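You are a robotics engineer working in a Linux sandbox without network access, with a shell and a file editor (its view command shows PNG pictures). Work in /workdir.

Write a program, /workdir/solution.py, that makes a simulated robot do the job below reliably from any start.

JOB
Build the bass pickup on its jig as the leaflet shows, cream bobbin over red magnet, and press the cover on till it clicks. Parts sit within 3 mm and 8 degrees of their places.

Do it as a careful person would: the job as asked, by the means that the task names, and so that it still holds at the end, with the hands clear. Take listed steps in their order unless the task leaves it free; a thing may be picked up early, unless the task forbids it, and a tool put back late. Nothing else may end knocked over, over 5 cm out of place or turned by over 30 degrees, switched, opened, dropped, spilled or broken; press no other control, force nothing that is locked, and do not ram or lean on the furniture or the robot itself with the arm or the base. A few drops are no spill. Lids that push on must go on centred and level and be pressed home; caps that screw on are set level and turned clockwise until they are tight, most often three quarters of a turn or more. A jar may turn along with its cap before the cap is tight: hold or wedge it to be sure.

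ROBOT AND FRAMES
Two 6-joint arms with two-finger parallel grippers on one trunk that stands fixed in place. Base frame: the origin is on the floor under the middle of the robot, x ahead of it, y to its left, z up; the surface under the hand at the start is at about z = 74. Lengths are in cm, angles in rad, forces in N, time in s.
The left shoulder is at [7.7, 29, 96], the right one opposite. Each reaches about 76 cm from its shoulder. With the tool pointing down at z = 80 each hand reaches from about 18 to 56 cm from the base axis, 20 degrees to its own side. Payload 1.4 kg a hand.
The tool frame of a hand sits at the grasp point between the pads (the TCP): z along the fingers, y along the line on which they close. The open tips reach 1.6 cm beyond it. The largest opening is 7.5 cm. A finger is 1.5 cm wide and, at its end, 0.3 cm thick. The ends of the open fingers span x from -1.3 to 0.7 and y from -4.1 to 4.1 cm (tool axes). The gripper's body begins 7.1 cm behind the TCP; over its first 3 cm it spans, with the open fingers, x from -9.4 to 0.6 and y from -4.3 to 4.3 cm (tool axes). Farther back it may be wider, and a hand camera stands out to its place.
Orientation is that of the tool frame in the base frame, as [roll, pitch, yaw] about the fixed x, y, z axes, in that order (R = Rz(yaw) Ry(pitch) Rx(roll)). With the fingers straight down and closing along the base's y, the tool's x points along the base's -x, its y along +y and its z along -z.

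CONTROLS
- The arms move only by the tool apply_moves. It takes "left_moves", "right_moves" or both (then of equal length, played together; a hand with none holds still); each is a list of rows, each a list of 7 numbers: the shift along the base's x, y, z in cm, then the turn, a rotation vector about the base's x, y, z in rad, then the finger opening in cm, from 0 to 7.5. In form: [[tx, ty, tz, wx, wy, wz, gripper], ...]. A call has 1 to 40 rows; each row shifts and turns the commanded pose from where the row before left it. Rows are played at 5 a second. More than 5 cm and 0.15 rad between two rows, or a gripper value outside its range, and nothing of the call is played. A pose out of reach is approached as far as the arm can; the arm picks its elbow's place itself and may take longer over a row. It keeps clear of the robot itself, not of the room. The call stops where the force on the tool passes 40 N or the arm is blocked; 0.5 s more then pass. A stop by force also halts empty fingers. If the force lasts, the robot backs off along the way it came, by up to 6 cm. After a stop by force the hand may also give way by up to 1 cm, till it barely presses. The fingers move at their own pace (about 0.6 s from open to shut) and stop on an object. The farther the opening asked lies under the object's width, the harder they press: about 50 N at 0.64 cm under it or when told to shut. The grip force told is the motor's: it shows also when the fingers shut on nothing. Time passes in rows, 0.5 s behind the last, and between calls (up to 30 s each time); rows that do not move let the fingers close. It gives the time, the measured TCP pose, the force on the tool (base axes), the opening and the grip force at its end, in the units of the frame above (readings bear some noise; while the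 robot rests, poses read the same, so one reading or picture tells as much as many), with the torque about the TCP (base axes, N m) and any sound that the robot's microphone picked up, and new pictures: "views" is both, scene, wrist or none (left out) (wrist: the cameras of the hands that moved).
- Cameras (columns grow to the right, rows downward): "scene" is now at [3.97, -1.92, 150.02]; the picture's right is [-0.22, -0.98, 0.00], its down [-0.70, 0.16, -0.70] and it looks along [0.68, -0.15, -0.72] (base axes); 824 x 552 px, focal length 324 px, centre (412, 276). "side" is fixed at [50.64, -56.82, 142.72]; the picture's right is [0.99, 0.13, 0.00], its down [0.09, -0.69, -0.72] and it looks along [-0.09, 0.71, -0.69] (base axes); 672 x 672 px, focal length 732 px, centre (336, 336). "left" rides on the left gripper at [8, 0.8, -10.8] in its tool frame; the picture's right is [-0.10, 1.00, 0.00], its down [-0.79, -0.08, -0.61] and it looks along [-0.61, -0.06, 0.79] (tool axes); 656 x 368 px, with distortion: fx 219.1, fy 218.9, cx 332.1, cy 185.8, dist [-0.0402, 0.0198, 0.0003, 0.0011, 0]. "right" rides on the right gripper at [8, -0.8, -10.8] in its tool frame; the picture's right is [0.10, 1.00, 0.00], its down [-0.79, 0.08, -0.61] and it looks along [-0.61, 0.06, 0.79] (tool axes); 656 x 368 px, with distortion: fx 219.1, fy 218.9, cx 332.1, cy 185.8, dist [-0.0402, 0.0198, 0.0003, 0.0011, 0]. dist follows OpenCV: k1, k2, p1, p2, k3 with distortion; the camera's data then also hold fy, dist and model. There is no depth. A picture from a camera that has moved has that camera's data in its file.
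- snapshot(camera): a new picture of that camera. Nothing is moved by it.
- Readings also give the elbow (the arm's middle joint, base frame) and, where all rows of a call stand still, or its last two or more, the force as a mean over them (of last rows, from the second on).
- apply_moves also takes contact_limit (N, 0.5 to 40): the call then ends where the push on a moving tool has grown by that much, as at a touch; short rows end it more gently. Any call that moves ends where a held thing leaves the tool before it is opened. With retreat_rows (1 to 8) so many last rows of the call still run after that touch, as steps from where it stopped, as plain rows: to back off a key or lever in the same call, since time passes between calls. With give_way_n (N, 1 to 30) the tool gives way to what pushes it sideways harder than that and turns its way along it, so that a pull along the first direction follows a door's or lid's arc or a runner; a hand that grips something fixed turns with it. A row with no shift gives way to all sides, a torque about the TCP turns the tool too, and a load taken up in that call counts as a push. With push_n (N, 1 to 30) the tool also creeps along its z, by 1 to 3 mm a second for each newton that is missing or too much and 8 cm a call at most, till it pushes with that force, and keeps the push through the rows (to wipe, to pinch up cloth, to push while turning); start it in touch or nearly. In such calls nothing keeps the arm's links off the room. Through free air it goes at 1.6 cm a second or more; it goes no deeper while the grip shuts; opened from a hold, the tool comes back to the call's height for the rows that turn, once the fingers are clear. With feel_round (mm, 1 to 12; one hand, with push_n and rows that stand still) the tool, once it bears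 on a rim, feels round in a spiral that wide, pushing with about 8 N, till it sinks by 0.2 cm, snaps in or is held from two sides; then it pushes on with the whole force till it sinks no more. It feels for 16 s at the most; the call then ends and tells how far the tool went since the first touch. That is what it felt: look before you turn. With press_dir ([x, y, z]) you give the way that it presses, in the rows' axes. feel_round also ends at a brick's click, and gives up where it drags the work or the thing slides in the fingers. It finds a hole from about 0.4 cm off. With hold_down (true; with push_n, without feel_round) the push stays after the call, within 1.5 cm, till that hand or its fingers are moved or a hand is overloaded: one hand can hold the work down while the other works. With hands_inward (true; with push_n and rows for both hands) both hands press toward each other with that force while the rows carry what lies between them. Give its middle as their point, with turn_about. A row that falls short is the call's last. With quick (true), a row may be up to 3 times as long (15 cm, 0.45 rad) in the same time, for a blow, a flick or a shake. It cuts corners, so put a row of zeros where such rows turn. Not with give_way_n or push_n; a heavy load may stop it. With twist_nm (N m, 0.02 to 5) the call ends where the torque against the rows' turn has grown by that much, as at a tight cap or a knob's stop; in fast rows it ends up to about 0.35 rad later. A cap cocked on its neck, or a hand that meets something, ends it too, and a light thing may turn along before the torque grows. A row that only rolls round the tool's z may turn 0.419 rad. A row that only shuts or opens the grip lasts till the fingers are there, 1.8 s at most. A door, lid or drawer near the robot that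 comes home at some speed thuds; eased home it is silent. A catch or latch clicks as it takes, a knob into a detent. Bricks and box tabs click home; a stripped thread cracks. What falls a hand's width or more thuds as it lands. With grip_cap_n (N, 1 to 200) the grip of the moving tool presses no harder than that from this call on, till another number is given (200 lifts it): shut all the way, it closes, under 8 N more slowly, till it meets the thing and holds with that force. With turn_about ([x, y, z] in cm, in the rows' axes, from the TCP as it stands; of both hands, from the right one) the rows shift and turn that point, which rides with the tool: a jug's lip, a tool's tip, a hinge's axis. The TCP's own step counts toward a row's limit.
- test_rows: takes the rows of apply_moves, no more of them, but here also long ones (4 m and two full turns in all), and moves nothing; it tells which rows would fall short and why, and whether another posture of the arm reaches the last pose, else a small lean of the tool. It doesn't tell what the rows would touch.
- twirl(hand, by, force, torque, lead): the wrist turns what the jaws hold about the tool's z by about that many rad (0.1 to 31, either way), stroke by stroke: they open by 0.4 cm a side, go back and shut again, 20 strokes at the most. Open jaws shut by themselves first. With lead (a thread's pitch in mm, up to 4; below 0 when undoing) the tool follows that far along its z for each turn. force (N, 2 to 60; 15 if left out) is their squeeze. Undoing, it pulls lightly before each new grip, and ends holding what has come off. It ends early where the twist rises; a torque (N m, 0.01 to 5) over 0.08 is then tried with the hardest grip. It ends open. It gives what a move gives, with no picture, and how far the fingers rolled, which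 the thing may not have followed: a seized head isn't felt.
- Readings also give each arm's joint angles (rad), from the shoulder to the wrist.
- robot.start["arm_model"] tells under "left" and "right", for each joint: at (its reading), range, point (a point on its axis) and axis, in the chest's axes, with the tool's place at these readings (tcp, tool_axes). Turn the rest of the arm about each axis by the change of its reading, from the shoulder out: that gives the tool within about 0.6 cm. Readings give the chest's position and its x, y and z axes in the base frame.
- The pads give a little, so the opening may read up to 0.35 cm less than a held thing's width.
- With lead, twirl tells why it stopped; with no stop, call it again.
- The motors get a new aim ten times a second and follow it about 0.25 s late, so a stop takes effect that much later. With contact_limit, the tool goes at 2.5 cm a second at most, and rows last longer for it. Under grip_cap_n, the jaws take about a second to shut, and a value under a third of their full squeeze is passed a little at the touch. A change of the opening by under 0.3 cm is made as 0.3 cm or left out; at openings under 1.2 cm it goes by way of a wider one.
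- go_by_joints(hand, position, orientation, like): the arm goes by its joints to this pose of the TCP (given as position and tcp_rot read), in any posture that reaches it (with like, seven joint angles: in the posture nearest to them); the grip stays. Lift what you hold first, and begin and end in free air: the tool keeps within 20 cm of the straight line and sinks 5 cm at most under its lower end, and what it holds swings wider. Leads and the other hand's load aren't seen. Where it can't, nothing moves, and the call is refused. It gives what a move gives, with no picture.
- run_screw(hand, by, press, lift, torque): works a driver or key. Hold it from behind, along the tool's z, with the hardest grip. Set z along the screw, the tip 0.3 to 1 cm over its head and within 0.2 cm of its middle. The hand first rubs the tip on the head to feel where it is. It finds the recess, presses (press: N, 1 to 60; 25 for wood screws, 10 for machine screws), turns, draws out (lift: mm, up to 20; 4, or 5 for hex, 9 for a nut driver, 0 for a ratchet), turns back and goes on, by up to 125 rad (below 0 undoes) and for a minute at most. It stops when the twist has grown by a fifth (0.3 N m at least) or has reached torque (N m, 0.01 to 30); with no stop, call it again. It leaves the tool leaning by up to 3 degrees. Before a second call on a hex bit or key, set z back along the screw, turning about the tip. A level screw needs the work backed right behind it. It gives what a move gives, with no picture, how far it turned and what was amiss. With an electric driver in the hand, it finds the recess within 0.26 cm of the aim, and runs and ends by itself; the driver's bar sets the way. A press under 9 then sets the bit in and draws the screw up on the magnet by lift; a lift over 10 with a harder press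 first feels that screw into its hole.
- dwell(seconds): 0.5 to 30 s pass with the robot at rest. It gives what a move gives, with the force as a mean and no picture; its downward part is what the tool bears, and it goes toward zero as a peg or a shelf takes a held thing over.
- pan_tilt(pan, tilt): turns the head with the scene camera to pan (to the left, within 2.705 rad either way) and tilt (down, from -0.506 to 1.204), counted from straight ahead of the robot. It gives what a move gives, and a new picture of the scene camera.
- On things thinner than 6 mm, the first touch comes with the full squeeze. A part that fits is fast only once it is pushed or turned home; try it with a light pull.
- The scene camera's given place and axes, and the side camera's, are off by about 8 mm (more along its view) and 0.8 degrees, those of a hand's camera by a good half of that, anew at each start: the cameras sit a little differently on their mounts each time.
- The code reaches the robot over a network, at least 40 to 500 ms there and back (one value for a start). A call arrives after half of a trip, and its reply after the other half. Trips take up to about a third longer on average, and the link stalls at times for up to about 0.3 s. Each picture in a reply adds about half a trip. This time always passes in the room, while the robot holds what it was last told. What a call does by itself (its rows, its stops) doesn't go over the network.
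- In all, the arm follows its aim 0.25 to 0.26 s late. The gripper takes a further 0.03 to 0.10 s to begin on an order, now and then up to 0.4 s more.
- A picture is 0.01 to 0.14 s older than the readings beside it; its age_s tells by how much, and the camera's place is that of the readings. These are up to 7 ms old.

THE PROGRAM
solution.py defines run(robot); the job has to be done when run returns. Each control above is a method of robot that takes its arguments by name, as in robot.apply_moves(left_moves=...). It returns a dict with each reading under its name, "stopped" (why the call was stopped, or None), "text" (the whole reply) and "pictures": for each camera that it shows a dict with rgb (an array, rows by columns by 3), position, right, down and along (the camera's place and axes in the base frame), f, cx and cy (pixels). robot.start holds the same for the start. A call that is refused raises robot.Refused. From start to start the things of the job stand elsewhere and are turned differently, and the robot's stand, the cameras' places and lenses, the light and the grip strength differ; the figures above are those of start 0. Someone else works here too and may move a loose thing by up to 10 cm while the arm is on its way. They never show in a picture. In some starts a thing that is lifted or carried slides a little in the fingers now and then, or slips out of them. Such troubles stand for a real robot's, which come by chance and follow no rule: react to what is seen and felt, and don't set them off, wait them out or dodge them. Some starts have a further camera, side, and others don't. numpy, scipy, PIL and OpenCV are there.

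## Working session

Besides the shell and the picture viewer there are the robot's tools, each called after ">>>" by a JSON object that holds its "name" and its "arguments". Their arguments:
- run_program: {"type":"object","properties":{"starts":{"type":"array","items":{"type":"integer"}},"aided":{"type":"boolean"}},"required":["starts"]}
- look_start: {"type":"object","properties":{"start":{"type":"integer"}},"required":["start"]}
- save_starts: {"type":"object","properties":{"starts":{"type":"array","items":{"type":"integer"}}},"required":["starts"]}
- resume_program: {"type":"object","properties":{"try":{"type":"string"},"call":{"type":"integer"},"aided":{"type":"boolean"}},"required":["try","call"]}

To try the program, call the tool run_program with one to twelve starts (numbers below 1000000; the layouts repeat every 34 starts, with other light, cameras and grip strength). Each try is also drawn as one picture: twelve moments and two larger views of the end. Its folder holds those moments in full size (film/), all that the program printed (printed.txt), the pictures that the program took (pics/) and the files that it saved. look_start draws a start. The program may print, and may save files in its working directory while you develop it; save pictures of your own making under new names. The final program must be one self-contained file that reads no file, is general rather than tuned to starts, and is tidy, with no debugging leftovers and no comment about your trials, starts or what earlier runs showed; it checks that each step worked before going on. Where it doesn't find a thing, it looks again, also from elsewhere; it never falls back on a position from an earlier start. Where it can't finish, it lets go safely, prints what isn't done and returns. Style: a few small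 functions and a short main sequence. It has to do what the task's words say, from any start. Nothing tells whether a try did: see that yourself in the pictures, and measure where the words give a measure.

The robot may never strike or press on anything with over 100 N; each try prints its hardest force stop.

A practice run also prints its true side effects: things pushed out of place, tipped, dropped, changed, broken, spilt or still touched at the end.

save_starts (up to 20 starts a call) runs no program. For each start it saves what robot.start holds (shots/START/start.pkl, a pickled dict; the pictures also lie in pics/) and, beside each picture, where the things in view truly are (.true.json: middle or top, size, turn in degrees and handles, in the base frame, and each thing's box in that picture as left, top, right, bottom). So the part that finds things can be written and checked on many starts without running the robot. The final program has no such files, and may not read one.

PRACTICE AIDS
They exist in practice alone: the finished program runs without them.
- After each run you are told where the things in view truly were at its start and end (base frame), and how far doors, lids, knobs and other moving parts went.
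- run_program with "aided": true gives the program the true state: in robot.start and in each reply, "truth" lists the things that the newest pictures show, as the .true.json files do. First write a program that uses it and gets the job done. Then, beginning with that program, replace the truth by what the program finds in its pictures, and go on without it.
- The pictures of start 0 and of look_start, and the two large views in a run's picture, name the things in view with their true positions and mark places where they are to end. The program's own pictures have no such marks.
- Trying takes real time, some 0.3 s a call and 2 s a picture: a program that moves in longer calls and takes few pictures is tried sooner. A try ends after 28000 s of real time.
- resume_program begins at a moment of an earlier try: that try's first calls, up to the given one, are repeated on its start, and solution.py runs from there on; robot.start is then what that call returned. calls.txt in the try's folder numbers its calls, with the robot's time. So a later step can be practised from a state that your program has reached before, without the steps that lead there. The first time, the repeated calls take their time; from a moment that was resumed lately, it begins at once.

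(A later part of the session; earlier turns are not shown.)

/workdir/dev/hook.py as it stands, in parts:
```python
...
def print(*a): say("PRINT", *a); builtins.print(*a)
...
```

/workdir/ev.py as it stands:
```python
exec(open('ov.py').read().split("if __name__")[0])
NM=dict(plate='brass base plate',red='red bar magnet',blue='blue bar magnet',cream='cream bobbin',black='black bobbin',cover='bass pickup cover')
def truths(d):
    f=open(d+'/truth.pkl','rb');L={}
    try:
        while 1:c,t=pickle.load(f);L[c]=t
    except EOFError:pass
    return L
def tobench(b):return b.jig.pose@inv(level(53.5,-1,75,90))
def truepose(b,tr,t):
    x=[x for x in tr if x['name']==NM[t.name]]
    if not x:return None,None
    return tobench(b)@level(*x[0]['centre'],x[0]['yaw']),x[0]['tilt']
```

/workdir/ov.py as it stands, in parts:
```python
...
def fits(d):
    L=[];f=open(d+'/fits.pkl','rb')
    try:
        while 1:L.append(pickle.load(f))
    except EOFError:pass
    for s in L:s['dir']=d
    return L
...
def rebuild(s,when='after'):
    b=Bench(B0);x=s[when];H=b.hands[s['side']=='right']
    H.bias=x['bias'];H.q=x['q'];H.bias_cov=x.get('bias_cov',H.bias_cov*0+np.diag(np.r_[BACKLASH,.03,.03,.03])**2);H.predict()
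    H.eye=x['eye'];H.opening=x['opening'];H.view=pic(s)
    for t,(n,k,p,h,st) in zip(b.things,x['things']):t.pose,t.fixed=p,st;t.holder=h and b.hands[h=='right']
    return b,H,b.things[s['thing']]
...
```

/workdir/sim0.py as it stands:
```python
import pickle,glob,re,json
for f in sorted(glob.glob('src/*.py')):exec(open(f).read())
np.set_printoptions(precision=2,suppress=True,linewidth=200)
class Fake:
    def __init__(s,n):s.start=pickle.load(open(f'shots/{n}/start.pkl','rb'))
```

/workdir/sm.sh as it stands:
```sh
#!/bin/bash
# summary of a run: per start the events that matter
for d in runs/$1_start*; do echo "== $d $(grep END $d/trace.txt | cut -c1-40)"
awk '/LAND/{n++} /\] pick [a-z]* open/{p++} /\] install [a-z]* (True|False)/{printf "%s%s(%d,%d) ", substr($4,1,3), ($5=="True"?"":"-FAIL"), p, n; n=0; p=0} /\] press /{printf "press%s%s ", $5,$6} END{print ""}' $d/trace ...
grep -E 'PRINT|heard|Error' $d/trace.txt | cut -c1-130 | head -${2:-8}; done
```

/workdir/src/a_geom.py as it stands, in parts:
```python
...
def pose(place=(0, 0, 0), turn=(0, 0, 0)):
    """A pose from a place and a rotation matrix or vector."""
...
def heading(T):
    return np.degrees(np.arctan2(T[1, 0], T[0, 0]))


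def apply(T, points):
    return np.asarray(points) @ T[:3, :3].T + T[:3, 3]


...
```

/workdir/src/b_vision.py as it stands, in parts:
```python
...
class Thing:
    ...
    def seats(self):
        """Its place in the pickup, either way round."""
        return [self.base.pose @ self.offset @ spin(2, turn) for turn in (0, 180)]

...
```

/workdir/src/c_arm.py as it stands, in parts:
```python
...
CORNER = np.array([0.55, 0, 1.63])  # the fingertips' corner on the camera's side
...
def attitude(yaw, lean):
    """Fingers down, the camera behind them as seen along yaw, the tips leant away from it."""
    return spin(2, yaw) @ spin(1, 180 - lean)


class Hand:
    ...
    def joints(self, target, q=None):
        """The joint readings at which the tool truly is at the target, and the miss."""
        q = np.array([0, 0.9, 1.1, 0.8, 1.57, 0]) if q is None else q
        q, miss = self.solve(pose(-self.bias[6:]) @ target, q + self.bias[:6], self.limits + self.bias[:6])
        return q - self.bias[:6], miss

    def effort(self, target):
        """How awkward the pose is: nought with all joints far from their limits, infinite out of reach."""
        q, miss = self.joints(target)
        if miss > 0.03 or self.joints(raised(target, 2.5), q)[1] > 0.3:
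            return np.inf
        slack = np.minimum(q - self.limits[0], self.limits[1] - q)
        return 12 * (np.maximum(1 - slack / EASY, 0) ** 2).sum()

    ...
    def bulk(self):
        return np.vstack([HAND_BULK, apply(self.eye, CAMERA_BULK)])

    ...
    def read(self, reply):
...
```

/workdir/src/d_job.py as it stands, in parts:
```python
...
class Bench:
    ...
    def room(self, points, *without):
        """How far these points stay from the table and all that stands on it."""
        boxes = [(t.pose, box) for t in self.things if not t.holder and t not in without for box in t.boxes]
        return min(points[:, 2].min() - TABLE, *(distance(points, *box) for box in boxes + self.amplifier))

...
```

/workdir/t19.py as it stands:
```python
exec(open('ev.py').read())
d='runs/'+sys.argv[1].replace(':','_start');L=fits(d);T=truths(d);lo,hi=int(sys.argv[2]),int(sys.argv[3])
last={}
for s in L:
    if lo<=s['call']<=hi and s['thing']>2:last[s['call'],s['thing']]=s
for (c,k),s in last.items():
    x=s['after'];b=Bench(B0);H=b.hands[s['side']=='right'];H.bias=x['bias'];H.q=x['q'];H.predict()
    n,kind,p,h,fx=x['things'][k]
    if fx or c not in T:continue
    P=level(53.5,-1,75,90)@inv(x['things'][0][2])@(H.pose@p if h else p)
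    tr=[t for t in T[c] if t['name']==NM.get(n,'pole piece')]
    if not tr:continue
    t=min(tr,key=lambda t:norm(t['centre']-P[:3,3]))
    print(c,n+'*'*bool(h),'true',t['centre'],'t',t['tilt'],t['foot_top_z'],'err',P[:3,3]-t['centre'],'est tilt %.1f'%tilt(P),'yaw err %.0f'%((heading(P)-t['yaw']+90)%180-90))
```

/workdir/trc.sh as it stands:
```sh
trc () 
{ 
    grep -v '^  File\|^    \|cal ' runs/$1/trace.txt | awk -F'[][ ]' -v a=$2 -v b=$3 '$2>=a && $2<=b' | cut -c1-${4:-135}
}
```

```bash
cd /workdir && ./sm.sh 019 0; . ./trc.sh; trc 019_start5 178 194 170 | grep -v "release\|grasp reaches" | tail; echo; trc 019_start18 228 246 150 | grep -v "release" | tail -14; echo;  trc 019_start4 115 175 130 | grep -v "release" | head -24; echo; trc 019_start6 305 324 150 | grep -v release | head
```

```text
== runs/019_start12 [340 895s] END cpu 35 pics {'left': 31, 
pla(1,1) red(2,1) blu(2,2) cre(1,1) bla(1,1) pol(1,1) pol(1,1) pol(1,1) pol(1,1) pol(1,1) pol(1,1) pol(1,1) pol(1,1) cov(1,2) press(True,[0.1, 
== runs/019_start16 [333 875s] END cpu 33 pics {'left': 26, 
pla(1,1) red(2,1) blu(2,2) cre(1,1) bla(1,1) pol(1,1) pol(1,1) pol(1,1) pol(1,1) pol(1,1) pol(1,1) pol(1,1) pol(1,1) cov(1,1) press(True,[-0.6, 
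== runs/019_start18 [278 703s] END cpu 28 pics {'left': 28, 
pla(1,2) red(3,2) blu(2,1) cre(1,1) bla(1,2) pol(1,1) pol(1,4) pol-FAIL(0,0) 
== runs/019_start21 [313 766s] END cpu 32 pics {'left': 29, 
pla(1,1) red(2,1) blu(2,1) cre(1,1) bla(1,1) pol(1,2) pol(1,1) pol(1,1) pol(1,1) pol(1,1) pol(1,1) pol(1,1) pol(1,1) cov-FAIL(0,0) 
== runs/019_start4 [340 850s] END cpu 58 pics {'left': 32, 
pla(2,4) red(2,2) blu-FAIL(12,0) 
== runs/019_start5 [194 519s] END cpu 23 pics {'left': 28, 
pla(1,1) red(2,1) blu(2,1) cre(1,2) bla(1,2) pol-FAIL(1,0) 
== runs/019_start6 [324 833s] END cpu 35 pics {'left': 26, 
pla(1,1) red(2,1) blu(2,3) cre(1,3) bla(1,1) pol(1,1) pol(1,1) pol(1,1) pol(1,1) pol(1,1) pol(1,1) pol(1,1) pol(1,2) cov-FAIL(0,0) 
== runs/019_start9 [429 1094s] END cpu 42 pics {'left': 31,
pla(1,1) red(2,1) blu(3,11) cre(1,1) bla(1,8) pol(1,1) pol(1,2) pol(1,1) pol(1,2) pol(1,1) pol(1,1) pol(1,2) pol(1,8) cov(1,1) press(True,[0.0, 
[180 480s]   r pole 0.55#0 [0.72/495 dh 0.31] d 0.04/0.1 at[ 50.42 -18.14  75.51] 25 0
[182 484s]   r pole 0.56#0 [0.68/480 dh 0.25] d 0.06/0.1 at[ 50.37 -18.12  75.52] 25 0
[187 497s]   r pole* 0.54#0 [0.69/491 dh 0.09] d 0.08/0.2 
[187 497s] pick pole open 0.77 corner [-0.14  0.02  0.43]
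[191 510s]   ! apply_moves stopped in row 12 (right hand): the held thing left the tool; the commanded pose is now the measured one stopped in row 12 (right hand): the he
[191 510s] PRINT pole: stopped in row 12 (right hand): the held thing left the tool; the commanded pose is now the measured one
[192 512s] install pole False
[194 519s] END cpu 23 pics {'left': 28, 'right': 58, 'scene': 1}

[228 584s]   r pole* 0.26#0 [0.67/492 dh 0.09] d 0.07/0.3 
[228 584s] pick pole open 0.77 corner [ 0.01 -0.04  0.37]
[232 597s]   r pole* 0.45#0 [0.62/422 dh 0.03] d 0.00/0.0 
[233 600s]   LAND [0.62/416 dh 0.07] 0.05/0.05 0.09/-0.14 0.01/0.14 0.05/0.13 from [-0.12 -0.1   1.74] to [ 0.23  0.04  1.31  0.48 -0.87  0.47] F4.7
[237 612s]   LAND [0.65/417 dh 0.06] 0.04/0.02 0.11/-0.03 0.10/0.11 from [-0.18 -0.07  1.7 ] to [ 0.1   0.05  1.28  0.27 -0.4   0.02] F7.0
[238 616s]   r pole* 0.44#0 [0.65/419 dh 0.04] d 0.01/0.0 
[240 621s]   LAND [0.64/417 dh 0.08] 0.07/-0.11 0.08/0.13 from [-0.1   0.    1.71] to [ 0.21  0.17  1.29  0.46 -0.73 -0.07] F5.6
[241 625s]   r pole* 0.40#0 [0.66/419 dh 0.09] d 0.00/0.0 
[242 627s]   LAND [0.65/423 dh 0.05] 0.05/-0.11 from [-0.11 -0.09  1.42] to [-0.2  -0.13  0.31 -0.1   0.39  0.04] F1.3
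[246 632s]   r pole 0.58#0 [0.63/428 dh 0.18] d 0.47/1.0 OFF[-0.02 -0.01 -0.1   0.35 -0.49  0.  ]
[246 632s] install pole True
[246 632s] plan pole right True tilt 30 yaw 25 at [0.   0.   0.35] q [12. 42. 99. 11. 81. -9.]

[117 322s]   r red* 0.45#0 [0.64/284 dh 0.03] d 0.01/0.1 
[118 325s]   LAND [0.64/266 dh 0.09] 0.14/0.18 0.03/0.07 0.12/-0.17 0.05/0.03 from [0.03 0.05 1.58] to [ 0.15  0.02  0.21  0.43 -0
[121 335s]   LAND [0.66/264 dh 0.04] 0.04/0.02 0.03/0.14 from [-0.01  0.01  1.73] to [ 0.02 -0.06  0.11  0.35 -0.21  0.08] F4.9
[127 344s]   r red 0.59#8(0.00) [0.66/362 dh 0.39] d 0.11/179.7 OFF[ 0.02 -0.    0.02 -0.07  0.   -0.01]
[127 344s] install red True
[131 352s]   r blue 0.86#0 [0.62/79 dh 0.18] d 0.38/5.9 at[58.72 15.36 74.27] 90 5
[131 352s] plan blue left False tilt 31 yaw -90 at [ 0.    0.   -0.12] q [ 12.  63.  60.  45.  61. -74.]
[134 365s]   l blue 0.64#0 [0.69/229 dh 0.28] d 0.15/0.9 at[58.65 15.24 74.24] 91 5
[136 369s]   l blue 0.68#0 [0.72/145 dh 0.24] d 0.03/0.2 at[58.63 15.22 74.22] 91 5
[140 379s]   l blue* 0.62#0 [0.66/127 dh 0.07] d 0.06/0.7 
[140 379s] pick blue open 1.07 corner [-0.03 -0.06 -0.11]
[147 396s] put_aside blue None
[150 401s]   l blue 0.82#2(0.81) [0.65/294 dh 0.16] d 0.21/1.6 at[36.11 -1.85 74.39] 91 1
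[150 401s]   l blue 0.82#0  d 0.00/1.3 at[36.11 -1.86 74.39] 91 0
[150 401s] plan blue right False tilt 30 yaw 91 at [ 0.    0.   -0.12] q [ 36.  37. 111.  19.  66. -50.]
[153 414s]   r blue 0.84#0 [0.57/210 dh 0.15] d 0.19/0.4 at[36.28 -1.9  74.31] 91 0
[155 418s]   r blue 0.82#0 [0.57/158 dh 0.17] d 0.03/0.1 at[36.3  -1.91 74.29] 91 0
[160 431s]   r blue* 0.79#0 [0.61/180 dh 0.09] d 0.10/0.9 
[160 431s] pick blue open 1.07 corner [-0.07  0.   -0.3 ]
[167 446s] put_aside blue None
[170 451s]   r blue 0.70#0 [0.67/217 dh 0.12] d 0.20/1.6 at[35.66 -1.48 74.13] 91 1
[170 451s]   r blue 0.69#0  d 0.01/1.4 at[35.67 -1.48 74.13] 91 0
[170 451s] plan blue right False tilt 30 yaw 91 at [ 0.    0.   -0.12] q [ 37.  37. 111.  18.  67. -49.]
[171 457s]   r blue 0.81#0 [0.58/172 dh 0.15] d 0.13/0.1 at[35.57 -1.52 74.21] 91 0

[308 790s]   r pole* 0.42#0 [0.56/511 dh 0.11] d 0.24/0.1 
[308 790s] pick pole open 0.77 corner [-0.08  0.02  0.23]
[309 793s]   r pole* 0.39#0 [0.60/525 dh 0.23] d 0.00/0.1 
[311 799s]   r pole* 0.41#0 [0.58/474 dh 0.23] d 0.01/0.0 
[315 811s]   LAND [0.54/471 dh 0.05] 0.08/-0.26 0.14/0.13 0.13/0.07 0.00/-0.14 from [-0.14 -0.1   1.48] to [ 0.23 -0.08  1.27  0.28 -0.45  0.15] F4.1
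[318 820s]   LAND [0.58/459 dh 0.02] 0.13/-0.06 0.02/0.06 from [-0.11 -0.08  1.65] to [-0.16 -0.13  0.39 -0.13  0.27  0.33] F0.5
[322 826s]   r pole 0.50#0 [0.59/517 dh 0.15] d 0.49/1.0 OFF[-0.01 -0.03 -0.06  0.3  -0.62 -0.  ]
[322 826s] install pole True
[322 826s] PRINT cover: the place is out of reach
[322 826s] PRINT cover: the place is out of reach
```

```bash
cd /workdir && cat > t31.py <<'E'
exec(open('ev.py').read())
d='runs/'+sys.argv[1].replace(':','_start');L=fits(d);c=int(sys.argv[2])
s=[x for x in L if x['call']<=c][-1];b,H,t=rebuild(s);r=[x for x in L if x['call']<=c and x['side']=='right'][-1];H=b.hands[1];H.bias=r['after']['bias']
print(b.jig.pose[:3,3],heading(b.jig.pose),b.tray.pose[:3,3],H.bias)
p=b.parts[2]
for lean in (30,35,40,45,50):
    T=p.seats()[0]@pose((0,0,-.12))@attitude(0,lean)@pose(-CORNER);q,m=H.joints(T);print(lean,np.degrees(q).round(),round(m,2),H.effort(T),round(b.room(apply(T,H.bulk()),p),2))
for c in 105,118,121:
    x=[x for x in L if x['call']==c and x['side']=='right']
    if x:print(c,np.degrees(x[-1]['after']['q']).round(),x[-1]['after']['bias'])
E
python3 t31.py 019:4 150; grep "plan red\|plan plate\|cal " runs/019_start4/trace.txt | cut -c1-150; . ./trc.sh;  trc 019_start9 95 230 175 | grep "LAND\|plan\|pick\|OFF" | sed 's/\[0[^]]*\]//' | cut -c1-160
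```

```text
[54.8  0.2 75. ] 90.0 [ 55.26 -14.77  74.57] [-0.01  0.04 -0.05 -0.08 -0.01 -0.02 -1.74  0.57  0.5 ]
30 [ 26.  81.  18.  67.  64. -58.] 2.8 inf 5.1
35 [ 25.  83.  18.  68.  59. -59.] 0.48 inf 3.91
40 [ 23.  82.  18.  66.  55. -60.] 0.09 inf 2.68
45 [ 22.  75.  35.  55.  50. -60.] 0.0 4.3278902559037125 1.44
50 [ 20.  71.  44.  47.  45. -59.] 0.0 1.7975914268831754 0.33
118 [ 22.  67.  51.  47.  49. -59.] [ 0.    0.03 -0.06 -0.07 -0.01 -0.01 -1.77  0.52  0.31]
121 [ 22.  67.  52.  46.  49. -59.] [ 0.    0.03 -0.06 -0.07 -0.01 -0.01 -1.77  0.53  0.3 ]
[6 18s]   cal right [0.80/157 dh 2.26] [ 12.56  -1.88  -3.69 -88.62 -12.5    0.26] [-0.65  0.2  -0.06]
[7 21s]   cal right [0.79/169 dh 0.27] [ -0.27  -1.42  -6.   -87.75 -16.95 -15.13] [-1.14  0.84 -0.11]
[8 26s]   cal right [0.80/166 dh 0.14] [ -5.09  -1.5   -8.42 -86.   -16.84 -20.39] [-1.26  1.17 -0.14]
[11 36s]   cal left [0.83/236 dh 1.61] [ -2.77  -0.53  -1.24 -38.45   6.57 -39.21] [ 0.28  1.05 -0.04]
[12 39s]   cal left [0.85/206 dh 0.10] [ -1.62  -1.23  -0.59 -35.94   8.52 -36.5 ] [0.33 0.96 0.  ]
[13 44s]   cal left [0.81/238 dh 0.16] [  5.37  -0.67  -0.33 -34.27  11.01 -34.21] [ 0.42  1.11 -0.04]
[15 48s] plan plate right True tilt 40 yaw 90 at [ 0.    0.   -0.43] q [ 42.  69.  51.  36.  62. -39.]
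[50 145s] plan plate left True tilt 45 yaw -89 at [ 0.    0.   -0.43] q [ 25.  66.  56.  37.  50. -53.]
[56 163s] plan plate left True tilt 45 yaw -89 at [ 0.    0.   -0.43] q [ 23.  69.  49.  42.  49. -56.]
[86 237s] plan red left False tilt 10 yaw 91 at [ 0.    0.   -0.12] q [ 18.  56.  71.  58.  99. 110.]
[103 281s] plan red right True tilt 46 yaw 89 at [ 0.    0.   -0.12] q [ 29.  40. 112.  10.  50. -48.]
[99 260s] plan blue right True tilt 41 yaw 90 at [ 0.    0.   -0.12] q [ 35.  35. 119.   2.  54. -41.]
[108 285s] pick blue open 1.06 corner [ 0.02 -0.02 -0.  ]
[113 301s]   LAND  0.04/0.10 0.10/-0.24 0.05/-0.16 0.00/0.26 from [0.02 0.03 1.8 ] to [ 0.02  0.05  0.93  0.44 -0.11  0.01] F6.6
[116 311s]   LAND  0.06/-0.10 0.05/0.04 from [-0.02 -0.05  1.6 ] to [ 0.17  0.07  1.14  0.62 -0.41 -0.  ] F4.6
[119 320s]   LAND  0.09/-0.08 0.08/0.02 from [-0.04 -0.08  1.57] to [ 0.24  0.05  1.17  1.16 -0.61 -0.  ] F6.7
[123 333s]   LAND  0.10/-0.06 0.10/0.06 0.02/0.14 from [-0.1  -0.18  1.68] to [ 0.15 -0.07  1.2   0.95 -0.45  0.29] F5.8
[126 342s]   LAND  0.05/-0.12 0.02/0.05 from [-0.35  0.16  1.6 ] to [-0.05  0.28  1.17  0.9  -0.49  0.22] F5.5
[130 355s]   LAND  0.13/0.15 0.13/-0.02 0.05/0.01 from [-0.08 -0.4   1.58] to [ 0.2  -0.23  1.22  1.24 -0.33  0.07] F6.7
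[133 364s]   LAND  0.07/0.12 0.03/0.06 from [-0.09 -0.17  1.61] to [ 0.16 -0.08  1.21  0.71 -0.47  0.07] F5.2
[135 371s]   LAND  0.02/0.05 from [-0.23  0.13  1.53] to [ 0.04  0.22  1.2   0.76 -0.5   0.29] F6.7
[137 377s]   LAND  0.05/0.03 from [-0.16 -0.07  1.5 ] to [ 0.11  0.03  1.2   0.68 -0.49  0.17] F5.8
[139 383s]   LAND  0.07/-0.05 from [-0.41 -0.3   1.36] to [-0.19 -0.19  1.24  1.32 -0.11  0.02] F5.5
[150 408s] plan blue right True tilt 40 yaw 91 at [ 0.    0.   -0.12] q [ 36.  33. 123.  -3.  57. -44.]
[156 423s] pick blue open 1.06 corner [-0.05 -0.   -0.05]
[160 436s]   LAND  0.14/0.10 0.03/0.05 0.03/0.00 0.04/-0.12 from [-0.04  0.02  1.42] to [ 0.01 -0.03 -0.03  0.18  0.04 -0.14] F3.6
[166 446s]   r blue 0.67#8(0.00)  d 0.19/0.1 OFF[ 0.04 -0.11 -0.   -0.01  0.    0.09]
[168 450s] plan cream right True tilt 35 yaw 84 at  q [ 38.  39. 107.   7.  65. -37.]
[174 464s] pick cream open 1.96 corner [-0.17  0.    0.11]
[180 483s]   LAND  0.14/-0.24 0.08/0.23 0.11/-0.15 0.06/0.10 from [ 0.01 -0.08  1.25] to [-0.06 -0.11  0.06 -0.23  0.09 -0.  ] F1.7
[186 493s]   r cream 0.61#4(0.00)  d 0.12/0.1 OFF[-0.04 -0.01  0.01  0.04 -0.02  0.06]
[188 497s] plan black right True tilt 40 yaw 90 at  q [ 18.  43. 101.  20.  52. -62.]
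[194 512s] pick black open 1.96 corner [-0.03 -0.01  0.13]
[199 527s]   LAND  0.03/0.00 0.08/-0.24 0.04/-0.02 0.03/0.00 from [-0.05 -0.01  1.14] to [ 0.06  0.04  0.7   0.42 -0.18  0.23] F3.5
[201 533s]   LAND  0.03/-0.04 from [-0.1  -0.03  1.04] to [-0.01  0.01  0.7   0.28 -0.18  0.05] F3.4
[205 545s]   LAND  0.13/0.01 0.07/0.10 0.07/0.02 from [-0.05  0.02  1.14] to [-0.09 -0.02  0.7   0.39 -0.1   0.03] F6.3
[207 551s]   LAND  0.07/0.13 from [0.01 0.01 1.24] to [ 0.1   0.06  0.68  0.16 -0.33  0.02] F3.2
[210 560s]   LAND  0.16/0.04 0.03/-0.04 from [-0.21 -0.02  1.08] to [ 0.01  0.1   0.92  0.82 -0.4   0.13] F5.2
[213 569s]   LAND  0.16/-0.07 0.07/-0.02 from [-0.23  0.16  1.12] to [-0.01  0.24  1.    0.38 -0.    0.1 ] F4.2
[217 581s]   LAND  0.13/-0.02 0.19/-0.02 0.05/0.01 from [-0.16 -0.08  1.17] to [-0.09 -0.06  0.69  0.34  0.03 -0.04] F3.6
[219 587s]   LAND  0.00/-0.08 from [-0.04  0.09  0.98] to [ 0.01  0.11  0.44 -0.2  -0.44  0.11] F1.8
[225 598s]   r black 0.47#4(0.00)  d 0.66/0.1 OFF[ 0.03  0.   -0.05 -0.05 -0.01  0.08]
[225 598s] plan pole right True tilt 30 yaw 25 at  q [ 15.  35. 112.   3.  84.  -5.]
```

```bash
cd /workdir && python3 t19.py 019:9 99 130 | cut -c1-120 | awk 'NR<6 || NR%4==0';  python3 t19.py 019:9 194 219 | cut -c1-120| awk 'NR%2==1'; . ./trc.sh; trc 019_start9 100 112 120;  python3 ov.py 3 250,90,420,200 3 019:9 108 112 -112 198 -198 204
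```

```text
99 blue true [34.4, -0.8, 74.3] t 0 [74.0, 74.6] err [-0.01  0.04  0.16] est tilt 5.7 yaw err -0
102 blue true [34.4, -0.8, 74.3] t 0 [74.0, 74.6] err [ 0.06  0.03 -0.06] est tilt 5.6 yaw err 0
104 blue true [34.4, -0.8, 74.3] t 0 [74.0, 74.6] err [ 0.09  0.11 -0.07] est tilt 5.5 yaw err -0
108 blue* true [34.4, -0.8, 76.5] t 0 [76.2, 76.8] err [0.   0.19 0.05] est tilt 5.1 yaw err -0
109 blue* true [54.9, -1.0, 80.9] t 5 [80.5, 81.3] err [ 0.02  0.3  -0.13] est tilt 0.6 yaw err 0
114 blue* true [54.7, -1.3, 78.1] t 5 [77.4, 78.7] err [-0.07  0.52 -0.24] est tilt 3.9 yaw err -1
120 blue* true [54.5, -1.6, 78.1] t 2 [77.7, 78.5] err [-0.09  0.53 -0.14] est tilt 0.7 yaw err -1
125 blue* true [54.3, -1.4, 78.3] t 1 [77.9, 78.7] err [-0.02  0.57 -0.13] est tilt 0.1 yaw err -1
194 black* true [45.7, -8.8, 77.0] t 0 [76.3, 77.6] err [-0.02  0.14  0.01] est tilt 0.4 yaw err -0
197 black* true [54.4, -1.1, 78.6] t 0 [78.0, 79.2] err [ 0.08  0.08 -0.01] est tilt 0.2 yaw err -0
200 black* true [54.5, -1.1, 78.5] t 0 [77.9, 79.2] err [0.02 0.08 0.01] est tilt 0.1 yaw err 0
203 black* true [54.5, -1.2, 78.8] t 0 [78.2, 79.4] err [ 0.03  0.1  -0.04] est tilt 0.3 yaw err -0
206 black* true [54.6, -1.1, 78.8] t 0 [78.1, 79.4] err [ 0.03  0.12 -0.09] est tilt 0.3 yaw err -0
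209 black* true [54.4, -1.1, 78.6] t 0 [78.0, 79.2] err [ 0.01  0.09 -0.05] est tilt 0.1 yaw err 0
212 black* true [54.3, -0.9, 78.6] t 0 [78.0, 79.3] err [ 0.09  0.07 -0.01] est tilt 0.2 yaw err 0
215 black* true [54.3, -1.2, 78.7] t 1 [78.0, 79.3] err [ 0.02  0.1  -0.09] est tilt 0.4 yaw err 0
218 black* true [54.5, -1.0, 78.5] t 1 [77.8, 79.1] err [ 0.08  0.1  -0.05] est tilt 0.3 yaw err 0
[102 271s]   r blue 0.66#0 [0.57/155 dh 0.25] d 0.23/0.7 at[34.96 -0.77 74.24] 90 6
[104 275s]   r blue 0.63#0 [0.50/100 dh 0.11] d 0.08/0.4 at[34.99 -0.69 74.23] 90 6
[108 285s] pick blue open 1.06 corner [ 0.02 -0.02 -0.  ]
```

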